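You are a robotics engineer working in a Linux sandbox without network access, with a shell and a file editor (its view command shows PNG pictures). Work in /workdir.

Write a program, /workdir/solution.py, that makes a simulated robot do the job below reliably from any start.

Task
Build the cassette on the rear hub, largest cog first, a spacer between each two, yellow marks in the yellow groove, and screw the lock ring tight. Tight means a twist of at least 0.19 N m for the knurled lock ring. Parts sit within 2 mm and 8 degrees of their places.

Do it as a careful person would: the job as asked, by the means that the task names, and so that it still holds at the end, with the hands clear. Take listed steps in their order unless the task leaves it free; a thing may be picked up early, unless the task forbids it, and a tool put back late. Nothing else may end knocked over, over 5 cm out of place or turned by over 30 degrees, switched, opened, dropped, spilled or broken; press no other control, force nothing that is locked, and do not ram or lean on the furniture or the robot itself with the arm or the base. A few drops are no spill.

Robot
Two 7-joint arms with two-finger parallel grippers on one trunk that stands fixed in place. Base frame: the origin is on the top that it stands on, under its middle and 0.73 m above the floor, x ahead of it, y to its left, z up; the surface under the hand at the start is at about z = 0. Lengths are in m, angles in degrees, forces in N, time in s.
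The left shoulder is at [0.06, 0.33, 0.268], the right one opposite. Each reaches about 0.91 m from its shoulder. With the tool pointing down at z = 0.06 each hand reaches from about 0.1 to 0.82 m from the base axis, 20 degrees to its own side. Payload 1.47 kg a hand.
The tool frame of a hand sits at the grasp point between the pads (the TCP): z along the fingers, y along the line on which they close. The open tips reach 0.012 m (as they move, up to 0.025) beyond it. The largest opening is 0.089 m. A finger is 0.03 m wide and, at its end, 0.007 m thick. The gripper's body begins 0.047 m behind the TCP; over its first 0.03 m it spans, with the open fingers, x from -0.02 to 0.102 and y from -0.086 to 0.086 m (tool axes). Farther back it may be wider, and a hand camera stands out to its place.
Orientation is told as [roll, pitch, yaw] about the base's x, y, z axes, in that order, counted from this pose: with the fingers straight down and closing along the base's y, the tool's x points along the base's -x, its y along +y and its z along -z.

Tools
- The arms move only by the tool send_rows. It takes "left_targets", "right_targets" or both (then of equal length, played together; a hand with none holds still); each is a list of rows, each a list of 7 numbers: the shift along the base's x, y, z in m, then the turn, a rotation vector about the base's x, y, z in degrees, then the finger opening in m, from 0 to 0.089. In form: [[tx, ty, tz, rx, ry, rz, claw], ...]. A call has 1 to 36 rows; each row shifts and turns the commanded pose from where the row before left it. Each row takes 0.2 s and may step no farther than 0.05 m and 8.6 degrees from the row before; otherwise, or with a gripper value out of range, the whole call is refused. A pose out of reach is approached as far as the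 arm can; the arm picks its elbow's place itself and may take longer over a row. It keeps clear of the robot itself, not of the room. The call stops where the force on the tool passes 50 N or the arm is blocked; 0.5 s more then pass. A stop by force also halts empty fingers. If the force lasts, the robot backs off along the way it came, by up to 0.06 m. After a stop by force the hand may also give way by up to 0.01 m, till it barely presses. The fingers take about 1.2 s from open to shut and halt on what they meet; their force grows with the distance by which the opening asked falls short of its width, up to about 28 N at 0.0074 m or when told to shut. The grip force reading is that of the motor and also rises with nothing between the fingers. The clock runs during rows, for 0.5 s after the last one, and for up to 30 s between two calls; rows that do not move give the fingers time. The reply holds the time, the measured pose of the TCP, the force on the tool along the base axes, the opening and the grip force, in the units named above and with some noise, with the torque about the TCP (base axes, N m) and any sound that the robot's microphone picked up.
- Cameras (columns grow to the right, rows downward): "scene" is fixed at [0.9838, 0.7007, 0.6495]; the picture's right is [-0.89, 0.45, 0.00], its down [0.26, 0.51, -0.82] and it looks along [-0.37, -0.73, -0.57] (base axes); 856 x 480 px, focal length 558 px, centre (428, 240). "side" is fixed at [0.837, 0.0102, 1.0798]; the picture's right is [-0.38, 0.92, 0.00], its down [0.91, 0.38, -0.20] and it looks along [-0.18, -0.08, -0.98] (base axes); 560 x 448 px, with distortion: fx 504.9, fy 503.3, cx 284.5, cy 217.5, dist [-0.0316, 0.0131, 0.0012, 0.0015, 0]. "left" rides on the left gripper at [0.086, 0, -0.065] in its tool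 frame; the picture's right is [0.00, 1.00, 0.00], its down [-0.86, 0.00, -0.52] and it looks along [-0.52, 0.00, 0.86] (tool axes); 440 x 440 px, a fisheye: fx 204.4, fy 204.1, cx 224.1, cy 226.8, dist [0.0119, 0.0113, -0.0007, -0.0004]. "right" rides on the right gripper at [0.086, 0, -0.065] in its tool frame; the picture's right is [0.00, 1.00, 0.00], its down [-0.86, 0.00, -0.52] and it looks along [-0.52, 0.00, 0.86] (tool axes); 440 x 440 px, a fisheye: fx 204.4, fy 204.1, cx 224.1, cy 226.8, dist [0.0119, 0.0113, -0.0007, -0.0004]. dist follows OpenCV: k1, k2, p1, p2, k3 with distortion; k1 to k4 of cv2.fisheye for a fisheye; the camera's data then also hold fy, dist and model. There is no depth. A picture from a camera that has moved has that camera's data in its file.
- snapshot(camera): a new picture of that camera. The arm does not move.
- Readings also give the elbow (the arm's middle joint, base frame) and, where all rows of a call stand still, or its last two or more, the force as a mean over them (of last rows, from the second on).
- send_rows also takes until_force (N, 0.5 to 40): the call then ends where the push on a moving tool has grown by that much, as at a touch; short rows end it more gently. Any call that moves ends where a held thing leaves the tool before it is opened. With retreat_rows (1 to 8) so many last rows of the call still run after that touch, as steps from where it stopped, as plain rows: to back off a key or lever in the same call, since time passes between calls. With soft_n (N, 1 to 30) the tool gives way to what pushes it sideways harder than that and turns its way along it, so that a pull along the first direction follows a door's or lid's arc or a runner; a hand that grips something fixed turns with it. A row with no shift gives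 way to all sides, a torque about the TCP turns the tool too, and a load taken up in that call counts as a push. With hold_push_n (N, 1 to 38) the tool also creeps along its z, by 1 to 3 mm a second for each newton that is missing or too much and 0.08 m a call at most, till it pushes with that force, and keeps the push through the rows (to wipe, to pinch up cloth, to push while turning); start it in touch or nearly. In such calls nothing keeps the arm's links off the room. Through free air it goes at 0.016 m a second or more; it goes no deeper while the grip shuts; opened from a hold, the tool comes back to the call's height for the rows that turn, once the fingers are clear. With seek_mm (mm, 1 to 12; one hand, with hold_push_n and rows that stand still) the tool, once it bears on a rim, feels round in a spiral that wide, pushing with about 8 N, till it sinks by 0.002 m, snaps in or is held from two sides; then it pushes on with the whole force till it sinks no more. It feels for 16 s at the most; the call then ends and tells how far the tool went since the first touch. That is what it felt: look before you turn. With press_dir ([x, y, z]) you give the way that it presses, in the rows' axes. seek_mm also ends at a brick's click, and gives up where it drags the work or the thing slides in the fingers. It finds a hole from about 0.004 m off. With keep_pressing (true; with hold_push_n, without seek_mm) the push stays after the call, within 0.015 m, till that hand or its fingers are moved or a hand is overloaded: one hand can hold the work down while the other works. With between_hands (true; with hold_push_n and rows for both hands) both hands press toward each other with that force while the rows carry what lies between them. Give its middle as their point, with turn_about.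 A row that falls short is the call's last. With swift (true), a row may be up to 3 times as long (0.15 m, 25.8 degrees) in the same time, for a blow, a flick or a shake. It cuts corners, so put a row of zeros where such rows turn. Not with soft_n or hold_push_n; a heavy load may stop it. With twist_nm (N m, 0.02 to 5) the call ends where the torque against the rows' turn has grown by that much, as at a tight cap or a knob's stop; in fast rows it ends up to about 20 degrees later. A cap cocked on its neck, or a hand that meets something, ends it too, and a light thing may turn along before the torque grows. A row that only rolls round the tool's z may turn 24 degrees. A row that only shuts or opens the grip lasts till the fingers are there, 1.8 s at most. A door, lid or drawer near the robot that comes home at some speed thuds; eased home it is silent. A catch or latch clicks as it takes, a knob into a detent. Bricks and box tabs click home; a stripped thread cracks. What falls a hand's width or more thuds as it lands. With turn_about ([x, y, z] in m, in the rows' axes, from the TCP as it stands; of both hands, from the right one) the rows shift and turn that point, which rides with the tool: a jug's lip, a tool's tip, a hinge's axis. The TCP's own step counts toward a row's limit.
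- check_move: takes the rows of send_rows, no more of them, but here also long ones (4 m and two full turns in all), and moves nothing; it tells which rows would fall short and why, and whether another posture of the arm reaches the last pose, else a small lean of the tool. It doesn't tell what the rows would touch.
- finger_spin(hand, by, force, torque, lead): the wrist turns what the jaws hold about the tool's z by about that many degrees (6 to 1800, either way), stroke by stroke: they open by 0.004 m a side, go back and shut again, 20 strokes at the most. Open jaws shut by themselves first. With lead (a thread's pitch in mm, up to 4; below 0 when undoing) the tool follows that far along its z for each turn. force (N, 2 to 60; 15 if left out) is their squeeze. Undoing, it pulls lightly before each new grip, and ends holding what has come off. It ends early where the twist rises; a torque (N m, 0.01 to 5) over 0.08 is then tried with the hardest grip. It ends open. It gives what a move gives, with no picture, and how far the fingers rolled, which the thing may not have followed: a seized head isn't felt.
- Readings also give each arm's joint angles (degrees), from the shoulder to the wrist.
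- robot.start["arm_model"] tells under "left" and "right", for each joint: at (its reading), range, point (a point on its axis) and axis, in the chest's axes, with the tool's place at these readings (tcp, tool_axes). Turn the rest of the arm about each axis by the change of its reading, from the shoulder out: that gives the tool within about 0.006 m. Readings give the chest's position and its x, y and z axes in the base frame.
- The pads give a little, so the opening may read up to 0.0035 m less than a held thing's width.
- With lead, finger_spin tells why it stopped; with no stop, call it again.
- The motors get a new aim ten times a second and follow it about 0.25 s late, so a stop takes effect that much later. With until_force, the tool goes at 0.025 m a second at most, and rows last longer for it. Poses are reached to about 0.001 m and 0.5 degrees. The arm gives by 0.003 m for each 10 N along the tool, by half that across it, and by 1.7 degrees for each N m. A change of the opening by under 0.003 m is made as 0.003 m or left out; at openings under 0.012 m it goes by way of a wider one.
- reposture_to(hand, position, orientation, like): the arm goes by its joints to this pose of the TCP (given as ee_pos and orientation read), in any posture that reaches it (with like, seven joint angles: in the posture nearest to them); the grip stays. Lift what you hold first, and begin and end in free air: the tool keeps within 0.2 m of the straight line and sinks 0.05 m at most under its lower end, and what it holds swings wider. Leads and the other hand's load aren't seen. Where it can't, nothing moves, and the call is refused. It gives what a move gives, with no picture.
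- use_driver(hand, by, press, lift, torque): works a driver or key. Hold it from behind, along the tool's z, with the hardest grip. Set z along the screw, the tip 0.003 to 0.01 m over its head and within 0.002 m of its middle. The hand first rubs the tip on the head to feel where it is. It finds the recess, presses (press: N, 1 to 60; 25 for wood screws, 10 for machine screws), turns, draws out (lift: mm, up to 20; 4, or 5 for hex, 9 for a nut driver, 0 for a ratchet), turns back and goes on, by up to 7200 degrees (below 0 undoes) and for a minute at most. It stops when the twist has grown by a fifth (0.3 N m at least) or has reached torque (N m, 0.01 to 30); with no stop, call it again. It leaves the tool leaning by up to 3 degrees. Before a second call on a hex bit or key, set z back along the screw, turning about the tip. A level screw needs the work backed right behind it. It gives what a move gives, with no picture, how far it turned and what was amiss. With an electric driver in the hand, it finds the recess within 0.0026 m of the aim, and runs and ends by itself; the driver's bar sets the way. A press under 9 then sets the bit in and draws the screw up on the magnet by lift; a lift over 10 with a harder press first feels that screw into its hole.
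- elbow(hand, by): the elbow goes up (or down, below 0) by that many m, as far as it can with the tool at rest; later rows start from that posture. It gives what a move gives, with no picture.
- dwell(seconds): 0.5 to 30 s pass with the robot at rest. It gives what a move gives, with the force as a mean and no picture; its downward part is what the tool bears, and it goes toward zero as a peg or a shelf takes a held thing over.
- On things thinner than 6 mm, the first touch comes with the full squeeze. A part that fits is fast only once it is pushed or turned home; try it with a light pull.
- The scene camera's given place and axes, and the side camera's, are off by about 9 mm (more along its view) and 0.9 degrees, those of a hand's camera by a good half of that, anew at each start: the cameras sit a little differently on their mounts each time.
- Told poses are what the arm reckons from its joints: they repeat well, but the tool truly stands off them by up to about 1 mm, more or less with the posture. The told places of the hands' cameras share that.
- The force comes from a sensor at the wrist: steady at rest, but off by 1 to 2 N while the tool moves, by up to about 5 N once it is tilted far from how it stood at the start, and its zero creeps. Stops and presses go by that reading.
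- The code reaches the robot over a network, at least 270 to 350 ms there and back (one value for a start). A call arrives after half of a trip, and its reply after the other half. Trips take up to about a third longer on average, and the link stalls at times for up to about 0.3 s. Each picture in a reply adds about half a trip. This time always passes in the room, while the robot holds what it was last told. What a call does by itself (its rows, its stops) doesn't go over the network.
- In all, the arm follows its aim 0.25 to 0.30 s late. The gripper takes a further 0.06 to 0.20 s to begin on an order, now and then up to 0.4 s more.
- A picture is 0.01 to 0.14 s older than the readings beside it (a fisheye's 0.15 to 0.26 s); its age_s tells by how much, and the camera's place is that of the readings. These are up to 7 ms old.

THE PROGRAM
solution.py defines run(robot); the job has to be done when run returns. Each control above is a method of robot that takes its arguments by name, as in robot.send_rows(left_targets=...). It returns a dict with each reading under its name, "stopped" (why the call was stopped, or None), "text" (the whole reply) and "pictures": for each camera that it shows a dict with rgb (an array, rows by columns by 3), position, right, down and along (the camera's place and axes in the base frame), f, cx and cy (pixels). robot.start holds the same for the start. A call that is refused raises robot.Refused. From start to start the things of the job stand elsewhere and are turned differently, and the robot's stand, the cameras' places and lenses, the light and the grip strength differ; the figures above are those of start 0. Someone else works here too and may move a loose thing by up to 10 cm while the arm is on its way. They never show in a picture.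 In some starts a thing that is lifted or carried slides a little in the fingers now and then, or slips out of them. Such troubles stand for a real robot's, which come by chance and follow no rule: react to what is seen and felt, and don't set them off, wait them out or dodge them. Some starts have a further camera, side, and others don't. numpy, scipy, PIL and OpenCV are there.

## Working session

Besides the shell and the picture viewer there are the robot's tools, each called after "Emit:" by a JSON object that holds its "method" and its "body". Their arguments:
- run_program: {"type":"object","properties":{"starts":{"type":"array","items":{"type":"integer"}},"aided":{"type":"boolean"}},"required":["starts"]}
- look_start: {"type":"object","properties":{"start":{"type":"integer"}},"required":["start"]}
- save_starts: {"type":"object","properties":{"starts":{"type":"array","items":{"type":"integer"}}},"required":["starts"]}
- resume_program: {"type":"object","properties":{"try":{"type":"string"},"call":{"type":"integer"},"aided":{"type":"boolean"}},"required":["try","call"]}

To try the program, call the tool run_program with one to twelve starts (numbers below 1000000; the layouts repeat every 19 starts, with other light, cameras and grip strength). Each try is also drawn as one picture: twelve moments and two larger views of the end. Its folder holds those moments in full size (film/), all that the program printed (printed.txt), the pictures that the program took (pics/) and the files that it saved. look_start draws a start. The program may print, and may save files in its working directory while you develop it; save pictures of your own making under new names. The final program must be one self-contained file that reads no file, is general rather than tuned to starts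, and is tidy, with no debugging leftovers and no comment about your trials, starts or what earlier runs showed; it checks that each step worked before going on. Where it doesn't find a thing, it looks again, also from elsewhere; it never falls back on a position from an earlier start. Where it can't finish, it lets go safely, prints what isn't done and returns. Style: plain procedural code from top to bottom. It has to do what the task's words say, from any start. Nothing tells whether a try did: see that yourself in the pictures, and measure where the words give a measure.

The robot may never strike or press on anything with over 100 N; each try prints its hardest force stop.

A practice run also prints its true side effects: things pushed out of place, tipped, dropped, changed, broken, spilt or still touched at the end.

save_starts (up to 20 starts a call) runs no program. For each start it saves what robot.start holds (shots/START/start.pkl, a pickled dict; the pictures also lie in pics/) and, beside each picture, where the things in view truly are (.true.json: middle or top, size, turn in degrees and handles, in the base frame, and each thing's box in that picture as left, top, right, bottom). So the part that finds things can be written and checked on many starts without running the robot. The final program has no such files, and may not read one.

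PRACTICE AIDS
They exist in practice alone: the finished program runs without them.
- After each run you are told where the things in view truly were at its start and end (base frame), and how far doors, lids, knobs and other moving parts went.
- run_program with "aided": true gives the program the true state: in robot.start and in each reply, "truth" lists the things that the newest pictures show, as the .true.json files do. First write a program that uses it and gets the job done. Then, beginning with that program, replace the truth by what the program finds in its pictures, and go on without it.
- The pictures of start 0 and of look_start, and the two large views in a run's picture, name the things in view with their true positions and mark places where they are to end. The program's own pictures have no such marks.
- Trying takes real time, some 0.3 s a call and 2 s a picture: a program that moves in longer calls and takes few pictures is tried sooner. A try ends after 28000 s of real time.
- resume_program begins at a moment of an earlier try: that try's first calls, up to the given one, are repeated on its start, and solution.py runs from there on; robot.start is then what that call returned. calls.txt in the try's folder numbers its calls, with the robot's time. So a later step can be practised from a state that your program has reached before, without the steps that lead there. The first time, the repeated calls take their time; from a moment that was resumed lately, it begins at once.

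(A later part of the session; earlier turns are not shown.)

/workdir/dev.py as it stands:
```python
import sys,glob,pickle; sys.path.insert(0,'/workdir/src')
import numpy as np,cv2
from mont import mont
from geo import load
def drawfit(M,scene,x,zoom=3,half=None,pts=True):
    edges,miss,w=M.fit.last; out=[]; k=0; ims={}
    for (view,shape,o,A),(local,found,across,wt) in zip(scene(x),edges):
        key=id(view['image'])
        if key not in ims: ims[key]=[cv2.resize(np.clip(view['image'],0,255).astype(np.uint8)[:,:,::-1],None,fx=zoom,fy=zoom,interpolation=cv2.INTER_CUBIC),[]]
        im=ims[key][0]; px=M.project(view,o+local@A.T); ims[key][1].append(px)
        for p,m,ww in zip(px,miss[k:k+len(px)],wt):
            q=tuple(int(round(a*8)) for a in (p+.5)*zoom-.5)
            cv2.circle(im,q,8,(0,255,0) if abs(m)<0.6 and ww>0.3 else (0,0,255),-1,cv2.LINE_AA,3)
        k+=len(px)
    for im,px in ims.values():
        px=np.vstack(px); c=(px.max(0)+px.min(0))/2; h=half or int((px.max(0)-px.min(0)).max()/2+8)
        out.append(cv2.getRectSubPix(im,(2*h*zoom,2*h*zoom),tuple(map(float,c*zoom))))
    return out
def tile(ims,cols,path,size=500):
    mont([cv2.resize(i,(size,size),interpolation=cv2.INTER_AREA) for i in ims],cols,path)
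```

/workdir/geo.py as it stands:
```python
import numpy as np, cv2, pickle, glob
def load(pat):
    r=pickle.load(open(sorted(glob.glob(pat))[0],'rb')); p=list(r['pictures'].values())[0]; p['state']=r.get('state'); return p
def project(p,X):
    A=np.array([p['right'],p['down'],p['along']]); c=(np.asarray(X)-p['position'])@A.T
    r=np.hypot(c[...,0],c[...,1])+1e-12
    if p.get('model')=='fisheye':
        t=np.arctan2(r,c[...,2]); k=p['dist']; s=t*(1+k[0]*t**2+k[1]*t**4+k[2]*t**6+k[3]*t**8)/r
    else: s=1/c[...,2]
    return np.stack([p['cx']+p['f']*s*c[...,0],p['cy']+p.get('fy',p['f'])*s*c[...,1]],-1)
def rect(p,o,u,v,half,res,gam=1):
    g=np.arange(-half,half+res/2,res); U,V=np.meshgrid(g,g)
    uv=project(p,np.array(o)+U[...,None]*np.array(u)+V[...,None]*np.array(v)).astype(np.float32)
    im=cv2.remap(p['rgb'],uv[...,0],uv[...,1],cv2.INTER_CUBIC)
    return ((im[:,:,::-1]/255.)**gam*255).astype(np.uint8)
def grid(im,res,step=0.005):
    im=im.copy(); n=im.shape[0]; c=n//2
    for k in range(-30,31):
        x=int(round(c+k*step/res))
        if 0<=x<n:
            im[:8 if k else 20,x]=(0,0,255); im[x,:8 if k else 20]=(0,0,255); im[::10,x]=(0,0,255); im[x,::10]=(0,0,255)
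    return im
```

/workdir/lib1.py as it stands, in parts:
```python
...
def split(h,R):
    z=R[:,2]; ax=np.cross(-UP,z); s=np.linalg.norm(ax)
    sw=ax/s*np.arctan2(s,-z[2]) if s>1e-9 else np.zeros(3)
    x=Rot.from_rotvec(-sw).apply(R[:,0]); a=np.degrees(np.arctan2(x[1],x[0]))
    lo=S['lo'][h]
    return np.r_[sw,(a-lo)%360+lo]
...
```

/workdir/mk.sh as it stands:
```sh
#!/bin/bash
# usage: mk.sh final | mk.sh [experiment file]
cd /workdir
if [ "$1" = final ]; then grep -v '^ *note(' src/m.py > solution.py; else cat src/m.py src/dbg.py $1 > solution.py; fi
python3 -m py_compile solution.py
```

Emit:
{"method": "run_program", "body": {"starts": [100,101,102,103,104,105,106,107,108,109,110,111]}}

```text
start 100: the program ran to its end; ended at 1227 s after 521 calls; force stops 0; side effects: none; picture: runs/028_start100/film.png
truly, at the start (base frame, m): rear hub middle [0.575, 0.08, 0.068], turned 90.0 degrees; twenty eight tooth cog middle [0.474, -0.275, 0.067], turned -82.0 degrees; twenty four tooth cog middle [0.526, -0.268, 0.059], turned -82.0 degrees; twenty one tooth cog middle [0.68, -0.245, 0.053], turned -82.0 degrees; eighteen tooth cog middle [0.577, -0.26, 0.047], turned -82.0 degrees; sixteen tooth cog middle [0.629, -0.253, 0.043], turned -82.0 degrees; fourteen tooth cog middle [0.468, -0.145, 0.022], turned 133.0 degrees; thirteen tooth cog middle [0.65, -0.118, 0.022], turned 48.0 degrees; twelve tooth cog middle [0.559, -0.131, 0.022], turned 168.0 degrees; cassette spacer middle [0.608, 0.224, 0.023], turned 72.0 degrees; cassette spacer middle [0.633, 0.3, 0.023], turned 72.0 degrees; cassette spacer middle [0.658, 0.376, 0.023], turned 72.0 degrees; cassette spacer middle [0.532, 0.25, 0.023], turned 72.0 degrees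; cassette spacer middle [0.557, 0.326, 0.023], turned 72.0 degrees; cassette spacer middle [0.583, 0.401, 0.023], turned 72.0 degrees; cassette spacer middle [0.456, 0.275, 0.023], turned 72.0 degrees
truly, at the end (base frame, m): rear hub middle [0.575, 0.08, 0.068], turned 90.0 degrees; twenty eight tooth cog middle [0.575, 0.08, 0.093], turned 91.0 degrees; twenty four tooth cog middle [0.575, 0.08, 0.098], turned 90.0 degrees; twenty one tooth cog middle [0.575, 0.08, 0.103], turned 90.0 degrees; eighteen tooth cog middle [0.575, 0.079, 0.107], turned 90.0 degrees; sixteen tooth cog middle [0.575, 0.08, 0.112], turned 90.0 degrees; fourteen tooth cog middle [0.574, 0.08, 0.116], turned 89.0 degrees; thirteen tooth cog middle [0.575, 0.079, 0.121], turned 90.0 degrees; twelve tooth cog middle [0.575, 0.079, 0.126], turned 90.0 degrees; cassette spacer middle [0.575, 0.08, 0.095], turned 8.0 degrees; cassette spacer middle [0.575, 0.079, 0.109], turned 2.0 degrees; cassette spacer middle [0.575, 0.079, 0.119], turned 2.0 degrees; cassette spacer middle [0.575, 0.079, 0.1], turned 1.0 degrees; cassette spacer middle [0.575, 0.08, 0.114], turned 1.0 degrees; cassette spacer middle [0.575, 0.079, 0.124], turned 2.0 degrees; cassette spacer middle [0.575, 0.079, 0.105], turned 1.0 degrees
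The lock ring is tight after 1071 degrees: the twist at the wrist rose to the torque asked for

start 101: the program ran to its end; ended at 1219 s after 531 calls; force stops 0; side effects: none; picture: runs/028_start101/film.png
truly, at the start (base frame, m): rear hub middle [0.516, 0.079, 0.068], turned 77.0 degrees; twenty eight tooth cog middle [0.43, -0.242, 0.067], turned -93.0 degrees; twenty four tooth cog middle [0.482, -0.245, 0.059], turned -93.0 degrees; twenty one tooth cog middle [0.638, -0.252, 0.053], turned -93.0 degrees; eighteen tooth cog middle [0.534, -0.247, 0.047], turned -93.0 degrees; sixteen tooth cog middle [0.586, -0.249, 0.043], turned -93.0 degrees; fourteen tooth cog middle [0.448, -0.113, 0.022], turned 122.0 degrees; thirteen tooth cog middle [0.632, -0.121, 0.022], turned 37.0 degrees; twelve tooth cog middle [0.54, -0.117, 0.022], turned 157.0 degrees; cassette spacer middle [0.614, 0.226, 0.023], turned 87.0 degrees; cassette spacer middle [0.619, 0.306, 0.023], turned 87.0 degrees; cassette spacer middle [0.624, 0.386, 0.023], turned 87.0 degrees; cassette spacer middle [0.534, 0.231, 0.023], turned 87.0 degrees; cassette spacer middle [0.539, 0.311, 0.023], turned 87.0 degrees; cassette spacer middle [0.544, 0.39, 0.023], turned 87.0 degrees; cassette spacer middle [0.454, 0.236, 0.023], turned 87.0 degrees
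truly, at the end (base frame, m): rear hub middle [0.516, 0.079, 0.068], turned 77.0 degrees; twenty eight tooth cog middle [0.516, 0.079, 0.093], turned 78.0 degrees; twenty four tooth cog middle [0.516, 0.079, 0.098], turned 78.0 degrees; twenty one tooth cog middle [0.516, 0.079, 0.103], turned 77.0 degrees; eighteen tooth cog middle [0.515, 0.079, 0.107], turned 78.0 degrees; sixteen tooth cog middle [0.516, 0.079, 0.112], turned 76.0 degrees; fourteen tooth cog middle [0.515, 0.079, 0.116], turned 76.0 degrees; thirteen tooth cog middle [0.516, 0.079, 0.121], turned 77.0 degrees; twelve tooth cog middle [0.515, 0.079, 0.126], turned 77.0 degrees; cassette spacer middle [0.516, 0.079, 0.095], turned -2.0 degrees; cassette spacer middle [0.515, 0.079, 0.109], turned 10.0 degrees; cassette spacer middle [0.516, 0.079, 0.119], turned 88.0 degrees; cassette spacer middle [0.516, 0.079, 0.1], turned 8.0 degrees; cassette spacer middle [0.516, 0.079, 0.114], turned 8.0 degrees; cassette spacer middle [0.515, 0.079, 0.124], turned 8.0 degrees; cassette spacer middle [0.515, 0.079, 0.105], turned -5.0 degrees
The lock ring is tight after 1055 degrees: the twist at the wrist rose to the torque asked for

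start 102: the program ran to its end; ended at 1266 s after 532 calls; force stops 0; side effects: none; picture: runs/028_start102/film.png
truly, at the start (base frame, m): rear hub middle [0.424, -0.016, 0.068], turned 82.0 degrees; twenty eight tooth cog middle [0.385, -0.3, 0.067], turned -93.0 degrees; twenty four tooth cog middle [0.436, -0.303, 0.059], turned -93.0 degrees; twenty one tooth cog middle [0.592, -0.311, 0.053], turned -93.0 degrees; eighteen tooth cog middle [0.488, -0.305, 0.047], turned -93.0 degrees; sixteen tooth cog middle [0.54, -0.308, 0.043], turned -93.0 degrees; fourteen tooth cog middle [0.403, -0.171, 0.022], turned 122.0 degrees; thirteen tooth cog middle [0.587, -0.18, 0.022], turned 37.0 degrees; twelve tooth cog middle [0.495, -0.176, 0.022], turned 157.0 degrees; cassette spacer middle [0.551, 0.122, 0.023], turned 87.0 degrees; cassette spacer middle [0.556, 0.202, 0.023], turned 87.0 degrees; cassette spacer middle [0.561, 0.282, 0.023], turned 87.0 degrees; cassette spacer middle [0.472, 0.127, 0.023], turned 87.0 degrees; cassette spacer middle [0.476, 0.207, 0.023], turned 87.0 degrees; cassette spacer middle [0.481, 0.287, 0.023], turned 87.0 degrees; cassette spacer middle [0.392, 0.132, 0.023], turned 87.0 degrees
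truly, at the end (base frame, m): rear hub middle [0.424, -0.015, 0.068], turned 82.0 degrees; twenty eight tooth cog middle [0.424, -0.015, 0.093], turned 83.0 degrees; twenty four tooth cog middle [0.424, -0.016, 0.098], turned 83.0 degrees; twenty one tooth cog middle [0.424, -0.015, 0.103], turned 83.0 degrees; eighteen tooth cog middle [0.424, -0.016, 0.107], turned 83.0 degrees; sixteen tooth cog middle [0.424, -0.016, 0.112], turned 82.0 degrees; fourteen tooth cog middle [0.425, -0.016, 0.116], turned 83.0 degrees; thirteen tooth cog middle [0.424, -0.015, 0.121], turned 83.0 degrees; twelve tooth cog middle [0.425, -0.015, 0.126], turned 82.0 degrees; cassette spacer middle [0.424, -0.016, 0.095], turned 10.0 degrees; cassette spacer middle [0.424, -0.016, 0.109], turned 9.0 degrees; cassette spacer middle [0.425, -0.016, 0.119], turned 9.0 degrees; cassette spacer middle [0.424, -0.016, 0.1], turned 5.0 degrees; cassette spacer middle [0.424, -0.015, 0.114], turned 5.0 degrees; cassette spacer middle [0.424, -0.015, 0.124], turned 8.0 degrees; cassette spacer middle [0.424, -0.016, 0.105], turned -2.0 degrees
The lock ring is tight after 1089 degrees: the twist at the wrist rose to the torque asked for

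start 103: the program ran to its end; ended at 1256 s after 542 calls; force stops 0; side effects: none; picture: runs/028_start103/film.png
truly, at the start (base frame, m): rear hub middle [0.595, 0.067, 0.068], turned 91.0 degrees; twenty eight tooth cog middle [0.469, -0.252, 0.067], turned -91.0 degrees; twenty four tooth cog middle [0.521, -0.253, 0.059], turned -91.0 degrees; twenty one tooth cog middle [0.677, -0.256, 0.053], turned -91.0 degrees; eighteen tooth cog middle [0.573, -0.254, 0.047], turned -91.0 degrees; sixteen tooth cog middle [0.625, -0.255, 0.043], turned -91.0 degrees; fourteen tooth cog middle [0.483, -0.122, 0.022], turned 124.0 degrees; thirteen tooth cog middle [0.667, -0.125, 0.022], turned 39.0 degrees; twelve tooth cog middle [0.575, -0.124, 0.022], turned 159.0 degrees; cassette spacer middle [0.616, 0.217, 0.023], turned 71.0 degrees; cassette spacer middle [0.641, 0.293, 0.023], turned 71.0 degrees; cassette spacer middle [0.667, 0.368, 0.023], turned 71.0 degrees; cassette spacer middle [0.54, 0.242, 0.023], turned 71.0 degrees; cassette spacer middle [0.565, 0.318, 0.023], turned 71.0 degrees; cassette spacer middle [0.591, 0.394, 0.023], turned 71.0 degrees; cassette spacer middle [0.464, 0.268, 0.023], turned 71.0 degrees
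truly, at the end (base frame, m): rear hub middle [0.595, 0.067, 0.068], turned 91.0 degrees; twenty eight tooth cog middle [0.595, 0.067, 0.093], turned 90.0 degrees; twenty four tooth cog middle [0.595, 0.067, 0.098], turned 91.0 degrees; twenty one tooth cog middle [0.595, 0.067, 0.103], turned 92.0 degrees; eighteen tooth cog middle [0.595, 0.066, 0.107], turned 92.0 degrees; sixteen tooth cog middle [0.595, 0.067, 0.112], turned 90.0 degrees; fourteen tooth cog middle [0.595, 0.066, 0.116], turned 90.0 degrees; thirteen tooth cog middle [0.595, 0.067, 0.121], turned 92.0 degrees; twelve tooth cog middle [0.595, 0.066, 0.126], turned 92.0 degrees; cassette spacer middle [0.595, 0.066, 0.095], turned 1.0 degrees; cassette spacer middle [0.595, 0.066, 0.109], turned -3.0 degrees; cassette spacer middle [0.595, 0.067, 0.119], turned 2.0 degrees; cassette spacer middle [0.595, 0.066, 0.1], turned -10.0 degrees; cassette spacer middle [0.595, 0.067, 0.114], turned 9.0 degrees; cassette spacer middle [0.596, 0.067, 0.124], turned 2.0 degrees; cassette spacer middle [0.595, 0.066, 0.105], turned 6.0 degrees
The lock ring is tight after 1072 degrees: the twist at the wrist rose to the torque asked for

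start 104: the program ran to its end; ended at 1244 s after 539 calls; force stops 0; side effects: none; picture: runs/028_start104/film.png
truly, at the start (base frame, m): rear hub middle [0.598, 0.083, 0.068], turned 64.0 degrees; twenty eight tooth cog middle [0.489, -0.219, 0.067], turned -94.0 degrees; twenty four tooth cog middle [0.541, -0.223, 0.059], turned -94.0 degrees; twenty one tooth cog middle [0.697, -0.234, 0.053], turned -94.0 degrees; eighteen tooth cog middle [0.593, -0.226, 0.047], turned -94.0 degrees; sixteen tooth cog middle [0.645, -0.23, 0.043], turned -94.0 degrees; fourteen tooth cog middle [0.51, -0.09, 0.022], turned 121.0 degrees; thirteen tooth cog middle [0.694, -0.103, 0.022], turned 36.0 degrees; twelve tooth cog middle [0.602, -0.097, 0.022], turned 156.0 degrees; cassette spacer middle [0.68, 0.22, 0.023], turned 90.0 degrees; cassette spacer middle [0.68, 0.3, 0.023], turned 90.0 degrees; cassette spacer middle [0.68, 0.38, 0.023], turned 90.0 degrees; cassette spacer middle [0.6, 0.22, 0.023], turned 90.0 degrees; cassette spacer middle [0.6, 0.3, 0.023], turned 90.0 degrees; cassette spacer middle [0.6, 0.38, 0.023], turned 90.0 degrees; cassette spacer middle [0.52, 0.22, 0.023], turned 90.0 degrees
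truly, at the end (base frame, m): rear hub middle [0.598, 0.083, 0.068], turned 64.0 degrees; twenty eight tooth cog middle [0.598, 0.083, 0.093], turned 63.0 degrees; twenty four tooth cog middle [0.598, 0.083, 0.098], turned 64.0 degrees; twenty one tooth cog middle [0.598, 0.083, 0.103], turned 65.0 degrees; eighteen tooth cog middle [0.598, 0.083, 0.107], turned 64.0 degrees; sixteen tooth cog middle [0.598, 0.083, 0.112], turned 65.0 degrees; fourteen tooth cog middle [0.598, 0.083, 0.116], turned 64.0 degrees; thirteen tooth cog middle [0.598, 0.083, 0.121], turned 63.0 degrees; twelve tooth cog middle [0.599, 0.083, 0.128], turned 59.0 degrees; cassette spacer middle [0.598, 0.083, 0.095], turned -1.0 degrees; cassette spacer middle [0.598, 0.083, 0.114], turned 89.0 degrees; cassette spacer middle [0.598, 0.083, 0.124], turned 90.0 degrees; cassette spacer middle [0.598, 0.082, 0.1], turned -89.0 degrees; cassette spacer middle [0.598, 0.083, 0.109], turned 91.0 degrees; cassette spacer middle [0.598, 0.083, 0.119], turned -1.0 degrees; cassette spacer middle [0.598, 0.082, 0.105], turned -88.0 degrees
The lock ring is tight after 642 degrees: the twist at the wrist rose to the torque asked for

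start 105: the program ran to its end; ended at 1558 s after 680 calls; force stops 0; side effects: none; picture: runs/028_start105/film.png
truly, at the start (base frame, m): rear hub middle [0.549, 0.095, 0.068], turned -86.0 degrees; twenty eight tooth cog middle [0.497, -0.209, 0.067], turned -90.0 degrees; twenty four tooth cog middle [0.549, -0.209, 0.059], turned -90.0 degrees; twenty one tooth cog middle [0.705, -0.21, 0.053], turned -90.0 degrees; eighteen tooth cog middle [0.601, -0.209, 0.047], turned -90.0 degrees; sixteen tooth cog middle [0.653, -0.21, 0.043], turned -90.0 degrees; fourteen tooth cog middle [0.51, -0.079, 0.022], turned 125.0 degrees; thirteen tooth cog middle [0.694, -0.08, 0.022], turned 40.0 degrees; twelve tooth cog middle [0.602, -0.079, 0.022], turned 160.0 degrees; cassette spacer middle [0.685, 0.256, 0.023], turned 96.0 degrees; cassette spacer middle [0.677, 0.335, 0.023], turned 96.0 degrees; cassette spacer middle [0.669, 0.415, 0.023], turned 96.0 degrees; cassette spacer middle [0.605, 0.248, 0.023], turned 96.0 degrees; cassette spacer middle [0.597, 0.328, 0.023], turned 96.0 degrees; cassette spacer middle [0.59, 0.407, 0.023], turned 96.0 degrees; cassette spacer middle [0.525, 0.24, 0.023], turned 96.0 degrees
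truly, at the end (base frame, m): rear hub middle [0.549, 0.095, 0.068], turned -86.0 degrees; twenty eight tooth cog middle [0.549, 0.095, 0.093], turned -87.0 degrees; twenty four tooth cog middle [0.549, 0.095, 0.098], turned -87.0 degrees; twenty one tooth cog middle [0.549, 0.095, 0.103], turned -87.0 degrees; eighteen tooth cog middle [0.549, 0.095, 0.107], turned -86.0 degrees; sixteen tooth cog middle [0.549, 0.095, 0.112], turned -86.0 degrees; fourteen tooth cog middle [0.549, 0.095, 0.116], turned -87.0 degrees; thirteen tooth cog middle [0.549, 0.095, 0.121], turned -87.0 degrees; twelve tooth cog middle [0.549, 0.094, 0.126], turned -87.0 degrees; cassette spacer middle [0.549, 0.094, 0.105], turned 86.0 degrees; cassette spacer middle [0.549, 0.095, 0.114], turned 87.0 degrees; cassette spacer middle [0.549, 0.095, 0.124], turned 87.0 degrees; cassette spacer middle [0.549, 0.094, 0.1], turned 6.0 degrees; cassette spacer middle [0.549, 0.095, 0.109], turned 88.0 degrees; cassette spacer middle [0.549, 0.095, 0.119], turned 87.0 degrees; cassette spacer middle [0.549, 0.094, 0.095], turned 6.0 degrees
Trouble with the 16-tooth cog: it is not in its place.
Trouble with the 14-tooth cog: the part does not go on the hub.
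Trouble with the 14-tooth cog: the part does not go on the hub.
The lock ring is tight after 1053 degrees: the twist at the wrist rose to the torque asked for

start 106: the program ran to its end; ended at 1849 s after 820 calls; force stops 0; side effects: none; picture: runs/028_start106/film.png
truly, at the start (base frame, m): rear hub middle [0.564, -0.012, 0.068], turned 101.0 degrees; twenty eight tooth cog middle [0.477, -0.294, 0.067], turned -90.0 degrees; twenty four tooth cog middle [0.529, -0.294, 0.059], turned -90.0 degrees; twenty one tooth cog middle [0.685, -0.295, 0.053], turned -90.0 degrees; eighteen tooth cog middle [0.581, -0.294, 0.047], turned -90.0 degrees; sixteen tooth cog middle [0.633, -0.294, 0.043], turned -90.0 degrees; fourteen tooth cog middle [0.489, -0.164, 0.022], turned 125.0 degrees; thirteen tooth cog middle [0.673, -0.165, 0.022], turned 40.0 degrees; twelve tooth cog middle [0.581, -0.164, 0.022], turned 160.0 degrees; cassette spacer middle [0.646, 0.134, 0.023], turned 83.0 degrees; cassette spacer middle [0.655, 0.214, 0.023], turned 83.0 degrees; cassette spacer middle [0.665, 0.293, 0.023], turned 83.0 degrees; cassette spacer middle [0.567, 0.144, 0.023], turned 83.0 degrees; cassette spacer middle [0.576, 0.223, 0.023], turned 83.0 degrees; cassette spacer middle [0.585, 0.303, 0.023], turned 83.0 degrees; cassette spacer middle [0.487, 0.153, 0.023], turned 83.0 degrees
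truly, at the end (base frame, m): rear hub middle [0.564, -0.012, 0.068], turned 101.0 degrees; twenty eight tooth cog middle [0.564, -0.012, 0.093], turned 102.0 degrees; twenty four tooth cog middle [0.564, -0.012, 0.098], turned 102.0 degrees; twenty one tooth cog middle [0.564, -0.012, 0.103], turned 101.0 degrees; eighteen tooth cog middle [0.564, -0.012, 0.107], turned 101.0 degrees; sixteen tooth cog middle [0.564, -0.012, 0.112], turned 100.0 degrees; fourteen tooth cog middle [0.564, -0.012, 0.117], turned 102.0 degrees; thirteen tooth cog middle [0.674, -0.164, 0.022], turned 40.0 degrees; twelve tooth cog middle [0.582, -0.164, 0.022], turned 160.0 degrees; cassette spacer middle [0.564, -0.013, 0.095], turned 7.0 degrees; cassette spacer middle [0.564, -0.012, 0.109], turned 3.0 degrees; cassette spacer middle [0.606, 0.094, 0.008], turned -6.0 degrees; cassette spacer middle [0.564, -0.013, 0.1], turned 8.0 degrees; cassette spacer middle [0.564, -0.012, 0.114], turned 0.0 degrees; cassette spacer middle [0.585, 0.303, 0.023], turned 83.0 degrees; cassette spacer middle [0.564, -0.013, 0.105], turned 3.0 degrees
Trouble with the spacer 6: the part slipped out of the left hand.
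Trouble with the spacer 6: the fingers met something beside the part.
Trouble with the spacer 6: the fingers met something beside the part.
Trouble with the spacer 6: the fingers met something beside the part.
Trouble with the spacer 6: the fingers met something beside the part.
Trouble with the spacer 6: the fingers met something beside the part.
Trouble with the spacer 6: the fingers met something beside the part.
Trouble with the spacer 6: the fingers met something beside the part.
Trouble with the spacer 6: the fingers met something beside the part.
Trouble with the spacer 6: the fingers met something beside the part.
Trouble with the spacer 6: the fingers met something beside the part.
Trouble with the spacer 6: the fingers met something beside the part.
Trouble with the spacer 6: the fingers met something beside the part.
Trouble with the spacer 6: the fingers met something beside the part.
Trouble with the spacer 6: the fingers met something beside the part.
Trouble with the spacer 6: the fingers met something beside the part.
Trouble with the spacer 6: the fingers met something beside the part.
Trouble with the spacer 6: neither hand can get at it.
Trouble with the spacer 6: neither hand can get at it.
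Trouble with the spacer 6: neither hand can get at it.
Trouble with the spacer 6: neither hand can get at it.
Trouble with the spacer 6: neither hand can get at it.
Trouble with the spacer 6: neither hand can get at it.
Trouble with the spacer 6: neither hand can get at it.
Stopped: the spacer 6 would not go into its place. Not done: spacer 6, 13-tooth cog, spacer 7, 12-tooth cog, lock ring.

start 107: the program ran to its end; ended at 1225 s after 524 calls; force stops 0; side effects: none; picture: runs/028_start107/film.png
truly, at the start (base frame, m): rear hub middle [0.445, -0.03, 0.068], turned 79.0 degrees; twenty eight tooth cog middle [0.386, -0.316, 0.067], turned -93.0 degrees; twenty four tooth cog middle [0.438, -0.319, 0.059], turned -93.0 degrees; twenty one tooth cog middle [0.594, -0.326, 0.053], turned -93.0 degrees; eighteen tooth cog middle [0.49, -0.321, 0.047], turned -93.0 degrees; sixteen tooth cog middle [0.542, -0.324, 0.043], turned -93.0 degrees; fourteen tooth cog middle [0.404, -0.187, 0.022], turned 122.0 degrees; thirteen tooth cog middle [0.588, -0.196, 0.022], turned 37.0 degrees; twelve tooth cog middle [0.496, -0.191, 0.022], turned 157.0 degrees; cassette spacer middle [0.554, 0.139, 0.023], turned 83.0 degrees; cassette spacer middle [0.563, 0.218, 0.023], turned 83.0 degrees; cassette spacer middle [0.573, 0.298, 0.023], turned 83.0 degrees; cassette spacer middle [0.474, 0.149, 0.023], turned 83.0 degrees; cassette spacer middle [0.484, 0.228, 0.023], turned 83.0 degrees; cassette spacer middle [0.494, 0.307, 0.023], turned 83.0 degrees; cassette spacer middle [0.395, 0.158, 0.023], turned 83.0 degrees
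truly, at the end (base frame, m): rear hub middle [0.445, -0.03, 0.068], turned 79.0 degrees; twenty eight tooth cog middle [0.445, -0.029, 0.093], turned 78.0 degrees; twenty four tooth cog middle [0.445, -0.029, 0.098], turned 79.0 degrees; twenty one tooth cog middle [0.445, -0.029, 0.103], turned 78.0 degrees; eighteen tooth cog middle [0.445, -0.03, 0.107], turned 78.0 degrees; sixteen tooth cog middle [0.445, -0.03, 0.112], turned 79.0 degrees; fourteen tooth cog middle [0.445, -0.029, 0.116], turned 79.0 degrees; thirteen tooth cog middle [0.445, -0.029, 0.121], turned 80.0 degrees; twelve tooth cog middle [0.445, -0.03, 0.126], turned 78.0 degrees; cassette spacer middle [0.445, -0.03, 0.095], turned 2.0 degrees; cassette spacer middle [0.445, -0.03, 0.109], turned 3.0 degrees; cassette spacer middle [0.445, -0.03, 0.119], turned 3.0 degrees; cassette spacer middle [0.445, -0.03, 0.1], turned 4.0 degrees; cassette spacer middle [0.445, -0.03, 0.114], turned 4.0 degrees; cassette spacer middle [0.445, -0.03, 0.124], turned 3.0 degrees; cassette spacer middle [0.445, -0.03, 0.105], turned 4.0 degrees
The lock ring is tight after 1063 degrees: the twist at the wrist rose to the torque asked for

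start 108: the program ran to its end; ended at 1199 s after 531 calls; force stops 0; side effects: none; picture: runs/028_start108/film.png
truly, at the start (base frame, m): rear hub middle [0.554, 0.026, 0.068], turned 81.0 degrees; twenty eight tooth cog middle [0.475, -0.272, 0.067], turned -96.0 degrees; twenty four tooth cog middle [0.527, -0.277, 0.059], turned -96.0 degrees; twenty one tooth cog middle [0.682, -0.293, 0.053], turned -96.0 degrees; eighteen tooth cog middle [0.578, -0.282, 0.047], turned -96.0 degrees; sixteen tooth cog middle [0.63, -0.287, 0.043], turned -96.0 degrees; fourteen tooth cog middle [0.5, -0.144, 0.022], turned 119.0 degrees; thirteen tooth cog middle [0.683, -0.162, 0.022], turned 34.0 degrees; twelve tooth cog middle [0.591, -0.153, 0.022], turned 154.0 degrees; cassette spacer middle [0.692, 0.201, 0.023], turned 98.0 degrees; cassette spacer middle [0.681, 0.28, 0.023], turned 98.0 degrees; cassette spacer middle [0.669, 0.359, 0.023], turned 98.0 degrees; cassette spacer middle [0.613, 0.189, 0.023], turned 98.0 degrees; cassette spacer middle [0.601, 0.269, 0.023], turned 98.0 degrees; cassette spacer middle [0.59, 0.348, 0.023], turned 98.0 degrees; cassette spacer middle [0.534, 0.178, 0.023], turned 98.0 degrees
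truly, at the end (base frame, m): rear hub middle [0.554, 0.026, 0.068], turned 81.0 degrees; twenty eight tooth cog middle [0.554, 0.026, 0.093], turned 82.0 degrees; twenty four tooth cog middle [0.554, 0.026, 0.098], turned 82.0 degrees; twenty one tooth cog middle [0.554, 0.026, 0.103], turned 82.0 degrees; eighteen tooth cog middle [0.554, 0.026, 0.107], turned 82.0 degrees; sixteen tooth cog middle [0.554, 0.026, 0.112], turned 81.0 degrees; fourteen tooth cog middle [0.554, 0.026, 0.116], turned 80.0 degrees; thirteen tooth cog middle [0.554, 0.026, 0.121], turned 80.0 degrees; twelve tooth cog middle [0.554, 0.026, 0.126], turned 81.0 degrees; cassette spacer middle [0.554, 0.026, 0.105], turned 91.0 degrees; cassette spacer middle [0.554, 0.026, 0.114], turned 89.0 degrees; cassette spacer middle [0.554, 0.026, 0.124], turned 90.0 degrees; cassette spacer middle [0.554, 0.026, 0.1], turned 8.0 degrees; cassette spacer middle [0.554, 0.026, 0.109], turned 91.0 degrees; cassette spacer middle [0.554, 0.026, 0.119], turned 11.0 degrees; cassette spacer middle [0.554, 0.026, 0.095], turned 9.0 degrees
The lock ring is tight after 1201 degrees: the twist at the wrist rose to the torque asked for

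start 109: the program ran to its end; ended at 1278 s after 537 calls; force stops 0; side effects: none; picture: runs/028_start109/film.png
truly, at the start (base frame, m): rear hub middle [0.591, 0.093, 0.068], turned 81.0 degrees; twenty eight tooth cog middle [0.477, -0.236, 0.067], turned -95.0 degrees; twenty four tooth cog middle [0.529, -0.24, 0.059], turned -95.0 degrees; twenty one tooth cog middle [0.684, -0.253, 0.053], turned -95.0 degrees; eighteen tooth cog middle [0.581, -0.244, 0.047], turned -95.0 degrees; sixteen tooth cog middle [0.633, -0.248, 0.043], turned -95.0 degrees; fourteen tooth cog middle [0.499, -0.107, 0.022], turned 120.0 degrees; thirteen tooth cog middle [0.683, -0.122, 0.022], turned 35.0 degrees; twelve tooth cog middle [0.591, -0.115, 0.022], turned 155.0 degrees; cassette spacer middle [0.678, 0.272, 0.023], turned 101.0 degrees; cassette spacer middle [0.662, 0.35, 0.023], turned 101.0 degrees; cassette spacer middle [0.647, 0.429, 0.023], turned 101.0 degrees; cassette spacer middle [0.599, 0.256, 0.023], turned 101.0 degrees; cassette spacer middle [0.584, 0.335, 0.023], turned 101.0 degrees; cassette spacer middle [0.568, 0.413, 0.023], turned 101.0 degrees; cassette spacer middle [0.521, 0.241, 0.023], turned 101.0 degrees
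truly, at the end (base frame, m): rear hub middle [0.591, 0.093, 0.068], turned 81.0 degrees; twenty eight tooth cog middle [0.591, 0.093, 0.093], turned 82.0 degrees; twenty four tooth cog middle [0.591, 0.092, 0.098], turned 82.0 degrees; twenty one tooth cog middle [0.591, 0.092, 0.103], turned 81.0 degrees; eighteen tooth cog middle [0.591, 0.093, 0.107], turned 80.0 degrees; sixteen tooth cog middle [0.591, 0.093, 0.112], turned 80.0 degrees; fourteen tooth cog middle [0.591, 0.093, 0.116], turned 80.0 degrees; thirteen tooth cog middle [0.591, 0.093, 0.121], turned 80.0 degrees; twelve tooth cog middle [0.591, 0.093, 0.126], turned 81.0 degrees; cassette spacer middle [0.591, 0.092, 0.105], turned 81.0 degrees; cassette spacer middle [0.592, 0.093, 0.114], turned 89.0 degrees; cassette spacer middle [0.591, 0.093, 0.124], turned 90.0 degrees; cassette spacer middle [0.591, 0.092, 0.1], turned 1.0 degrees; cassette spacer middle [0.591, 0.093, 0.109], turned 80.0 degrees; cassette spacer middle [0.591, 0.093, 0.119], turned 90.0 degrees; cassette spacer middle [0.591, 0.093, 0.095], turned 2.0 degrees
The lock ring is tight after 1072 degrees: the twist at the wrist rose to the torque asked for

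start 110: the program ran to its end; ended at 1296 s after 542 calls; force stops 0; side effects: none; picture: runs/028_start110/film.png
truly, at the start (base frame, m): rear hub middle [0.567, 0.079, 0.068], turned -88.0 degrees; twenty eight tooth cog middle [0.476, -0.246, 0.067], turned -83.0 degrees; twenty four tooth cog middle [0.527, -0.24, 0.059], turned -83.0 degrees; twenty one tooth cog middle [0.682, -0.221, 0.053], turned -83.0 degrees; eighteen tooth cog middle [0.579, -0.233, 0.047], turned -83.0 degrees; sixteen tooth cog middle [0.63, -0.227, 0.043], turned -83.0 degrees; fourteen tooth cog middle [0.472, -0.116, 0.022], turned 132.0 degrees; thirteen tooth cog middle [0.654, -0.093, 0.022], turned 47.0 degrees; twelve tooth cog middle [0.563, -0.104, 0.022], turned 167.0 degrees; cassette spacer middle [0.65, 0.224, 0.023], turned 83.0 degrees; cassette spacer middle [0.659, 0.304, 0.023], turned 83.0 degrees; cassette spacer middle [0.669, 0.383, 0.023], turned 83.0 degrees; cassette spacer middle [0.571, 0.234, 0.023], turned 83.0 degrees; cassette spacer middle [0.58, 0.313, 0.023], turned 83.0 degrees; cassette spacer middle [0.589, 0.393, 0.023], turned 83.0 degrees; cassette spacer middle [0.491, 0.243, 0.023], turned 83.0 degrees
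truly, at the end (base frame, m): rear hub middle [0.566, 0.079, 0.068], turned -88.0 degrees; twenty eight tooth cog middle [0.566, 0.08, 0.093], turned -88.0 degrees; twenty four tooth cog middle [0.566, 0.079, 0.098], turned -88.0 degrees; twenty one tooth cog middle [0.567, 0.079, 0.103], turned -88.0 degrees; eighteen tooth cog middle [0.567, 0.079, 0.107], turned -88.0 degrees; sixteen tooth cog middle [0.567, 0.079, 0.112], turned -88.0 degrees; fourteen tooth cog middle [0.566, 0.079, 0.116], turned -88.0 degrees; thirteen tooth cog middle [0.566, 0.08, 0.121], turned -88.0 degrees; twelve tooth cog middle [0.566, 0.079, 0.126], turned -88.0 degrees; cassette spacer middle [0.566, 0.079, 0.095], turned 3.0 degrees; cassette spacer middle [0.567, 0.079, 0.109], turned 1.0 degrees; cassette spacer middle [0.566, 0.079, 0.119], turned 4.0 degrees; cassette spacer middle [0.566, 0.079, 0.1], turned 1.0 degrees; cassette spacer middle [0.567, 0.079, 0.114], turned 0.0 degrees; cassette spacer middle [0.567, 0.079, 0.124], turned 4.0 degrees; cassette spacer middle [0.566, 0.079, 0.105], turned 3.0 degrees
The lock ring is tight after 1072 degrees: the twist at the wrist rose to the torque asked for

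start 111: the program ran to its end; ended at 1789 s after 753 calls; force stops 0; side effects: none; picture: runs/028_start111/film.png
truly, at the start (base frame, m): rear hub middle [0.553, -0.028, 0.068], turned 102.0 degrees; twenty eight tooth cog middle [0.481, -0.317, 0.067], turned -93.0 degrees; twenty four tooth cog middle [0.532, -0.32, 0.059], turned -93.0 degrees; twenty one tooth cog middle [0.688, -0.328, 0.053], turned -93.0 degrees; eighteen tooth cog middle [0.584, -0.323, 0.047], turned -93.0 degrees; sixteen tooth cog middle [0.636, -0.325, 0.043], turned -93.0 degrees; fourteen tooth cog middle [0.5, -0.187, 0.022], turned 122.0 degrees; thirteen tooth cog middle [0.684, -0.198, 0.022], turned 37.0 degrees; twelve tooth cog middle [0.592, -0.193, 0.022], turned 157.0 degrees; cassette spacer middle [0.646, 0.117, 0.023], turned 87.0 degrees; cassette spacer middle [0.65, 0.197, 0.023], turned 87.0 degrees; cassette spacer middle [0.654, 0.277, 0.023], turned 87.0 degrees; cassette spacer middle [0.566, 0.122, 0.023], turned 87.0 degrees; cassette spacer middle [0.57, 0.202, 0.023], turned 87.0 degrees; cassette spacer middle [0.574, 0.281, 0.023], turned 87.0 degrees; cassette spacer middle [0.486, 0.126, 0.023], turned 87.0 degrees
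truly, at the end (base frame, m): rear hub middle [0.553, -0.028, 0.068], turned 102.0 degrees; twenty eight tooth cog middle [0.553, -0.028, 0.093], turned 102.0 degrees; twenty four tooth cog middle [0.553, -0.028, 0.098], turned 102.0 degrees; twenty one tooth cog middle [0.553, -0.028, 0.103], turned 102.0 degrees; eighteen tooth cog middle [0.553, -0.028, 0.107], turned 101.0 degrees; sixteen tooth cog middle [0.553, -0.028, 0.112], turned 101.0 degrees; fourteen tooth cog middle [0.553, -0.028, 0.116], turned 102.0 degrees; thirteen tooth cog middle [0.553, -0.029, 0.121], turned 101.0 degrees; twelve tooth cog middle [0.553, -0.028, 0.126], turned 102.0 degrees; cassette spacer middle [0.553, -0.029, 0.095], turned -1.0 degrees; cassette spacer middle [0.553, -0.028, 0.109], turned -7.0 degrees; cassette spacer middle [0.553, -0.028, 0.119], turned 87.0 degrees; cassette spacer middle [0.553, -0.029, 0.1], turned 10.0 degrees; cassette spacer middle [0.553, -0.029, 0.114], turned 12.0 degrees; cassette spacer middle [0.553, -0.028, 0.124], turned 8.0 degrees; cassette spacer middle [0.553, -0.029, 0.105], turned -8.0 degrees
Trouble with the 18-tooth cog: it is not in its place.
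Trouble with the 16-tooth cog: it is not in its place.
Trouble with the 12-tooth cog: the part does not go on the hub.
Trouble with the lock ring: the part slipped out of the left hand.
Trouble with the lock ring: the part slipped out of the left hand.
The lock ring is tight after 1078 degrees: the twist at the wrist rose to the torque asked for
```

```bash
cd /workdir && ls runs/028_start104 runs/028_start104/film; ls runs/028_start104/pics | tail -12; tail -42 runs/028_start104/calls.txt | cut -c1-220; cat runs/028_start104/pics/$(ls runs/028_start104/pics | tail -2 | head -1) | head -c 900
```

```text
runs/028_start104:
calls.txt
film
film.png
pics
printed.txt
solution.py

runs/028_start104/film:
00_0s.png
01_36s.png
02_87s.png
03_129s.png
04_209s.png
05_290s.png
06_447s.png
07_614s.png
08_762s.png
09_896s.png
10_1105s.png
11_1244s.png
565_right.json
565_right.png
569_left.json
569_left.png
571_left.json
571_left.png
574_left.json
574_left.png
581_left.json
581_left.png
589_left.json
589_left.png
498 1104.8 s send_rows
499 1105.2 s snapshot
500 1110.7 s send_rows
501 1112.3 s send_rows
502 1115.8 s send_rows
503 1117.3 s send_rows
504 1119.2 s send_rows
505 1123.5 s send_rows
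506 1123.8 s snapshot
507 1125.1 s send_rows
508 1128.2 s send_rows
509 1131.3 s send_rows
510 1131.7 s snapshot
511 1134.4 s send_rows
512 1134.7 s snapshot
513 1137.7 s send_rows
514 1144.0 s send_rows
515 1144.3 s snapshot
516 1148.0 s send_rows
517 1150.2 s send_rows
518 1152.6 s send_rows
519 1154.9 s send_rows
520 1156.4 s send_rows
521 1158.4 s send_rows
522 1158.8 s snapshot
523 1160.5 s send_rows
524 1162.3 s send_rows
525 1164.9 s send_rows
526 1166.6 s send_rows
527 1167.7 s send_rows
528 1169.0 s send_rows
529 1169.3 s snapshot
530 1170.8 s send_rows
531 1172.5 s send_rows
532 1175.7 s send_rows
533 1194.6 s finger_spin
534 1197.1 s send_rows
535 1236.9 s finger_spin
536 1238.3 s send_rows
537 1239.4 s send_rows
538 1240.5 s send_rows
539 1243.8 s send_rows
{"position": [0.5973, 0.0815, 0.2428], "right": [-1.0, -0.0016, -0.0001], "down": [-0.0014, 0.8562, 0.5167], "along": [-0.0007, 0.5167, -0.8562], "f": 204.4, "cx": 224.1, "cy": 226.8, "fy": 204.1, "dist": [0.0119, 0.0113, -0.0007, -0.0004], "model": "fisheye", "age_s": 0.166}
```

View /workdir/runs/028_start104/film.png

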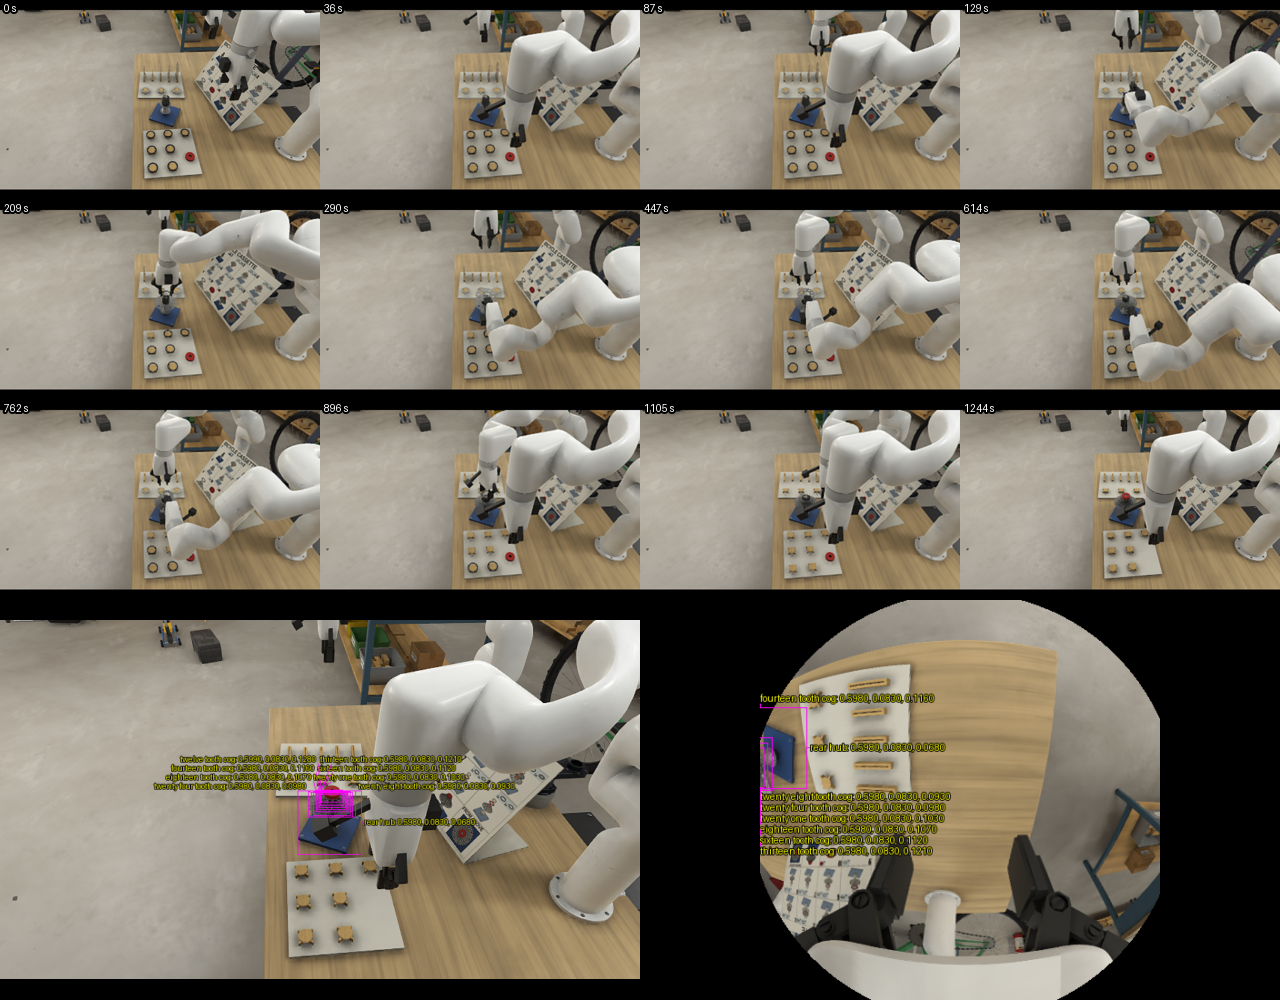

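```bash
cd /workdir && ./mk.sh && cat > pp.py <<'EOF'
# usage: pp.py cols size RUN_startS/NNN[:cx,cy,half]...  (pictures of pics/)
import sys,glob,cv2
from dev import tile
cols,size=int(sys.argv[1]),int(sys.argv[2]); ims=[]
for spec in sys.argv[3:]:
    name,*c=spec.split(':'); d,n=name.split('/')
    for f in sorted(glob.glob(f'runs/{d}/pics/{n}_*.png')):
        im=cv2.imread(f)
        if c: x,y,h=map(int,c[0].split(',')); im=cv2.getRectSubPix(im,(2*h,2*h),(x,y))
        im=cv2.resize(im,(size,size),interpolation=cv2.INTER_CUBIC); cv2.putText(im,d+'/'+f.split('/')[-1][:-4],(3,14),0,0.45,(0,0,255),1,cv2.LINE_AA); ims.append(im)
tile(ims,cols,'v/a.png',size)
EOF
ls runs/028_start104/pics | grep png | tail -12; ls runs/028_start106/pics | grep png | sed -n '86,104p' | tr '\n' ' '
```

```text
539_left.png
541_left.png
545_right.png
547_right.png
550_right.png
558_right.png
565_right.png
569_left.png
571_left.png
574_left.png
581_left.png
589_left.png
479_right.png 484_left.png 486_left.png 488_left.png 490_left.png 492_left.png 494_left.png 496_left.png 498_left.png 501_left.png 503_left.png 506_left.png 513_right.png 515_right.png 519_left.png 521_left.png 525_left.png 532_right.png 534_right.png 
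```

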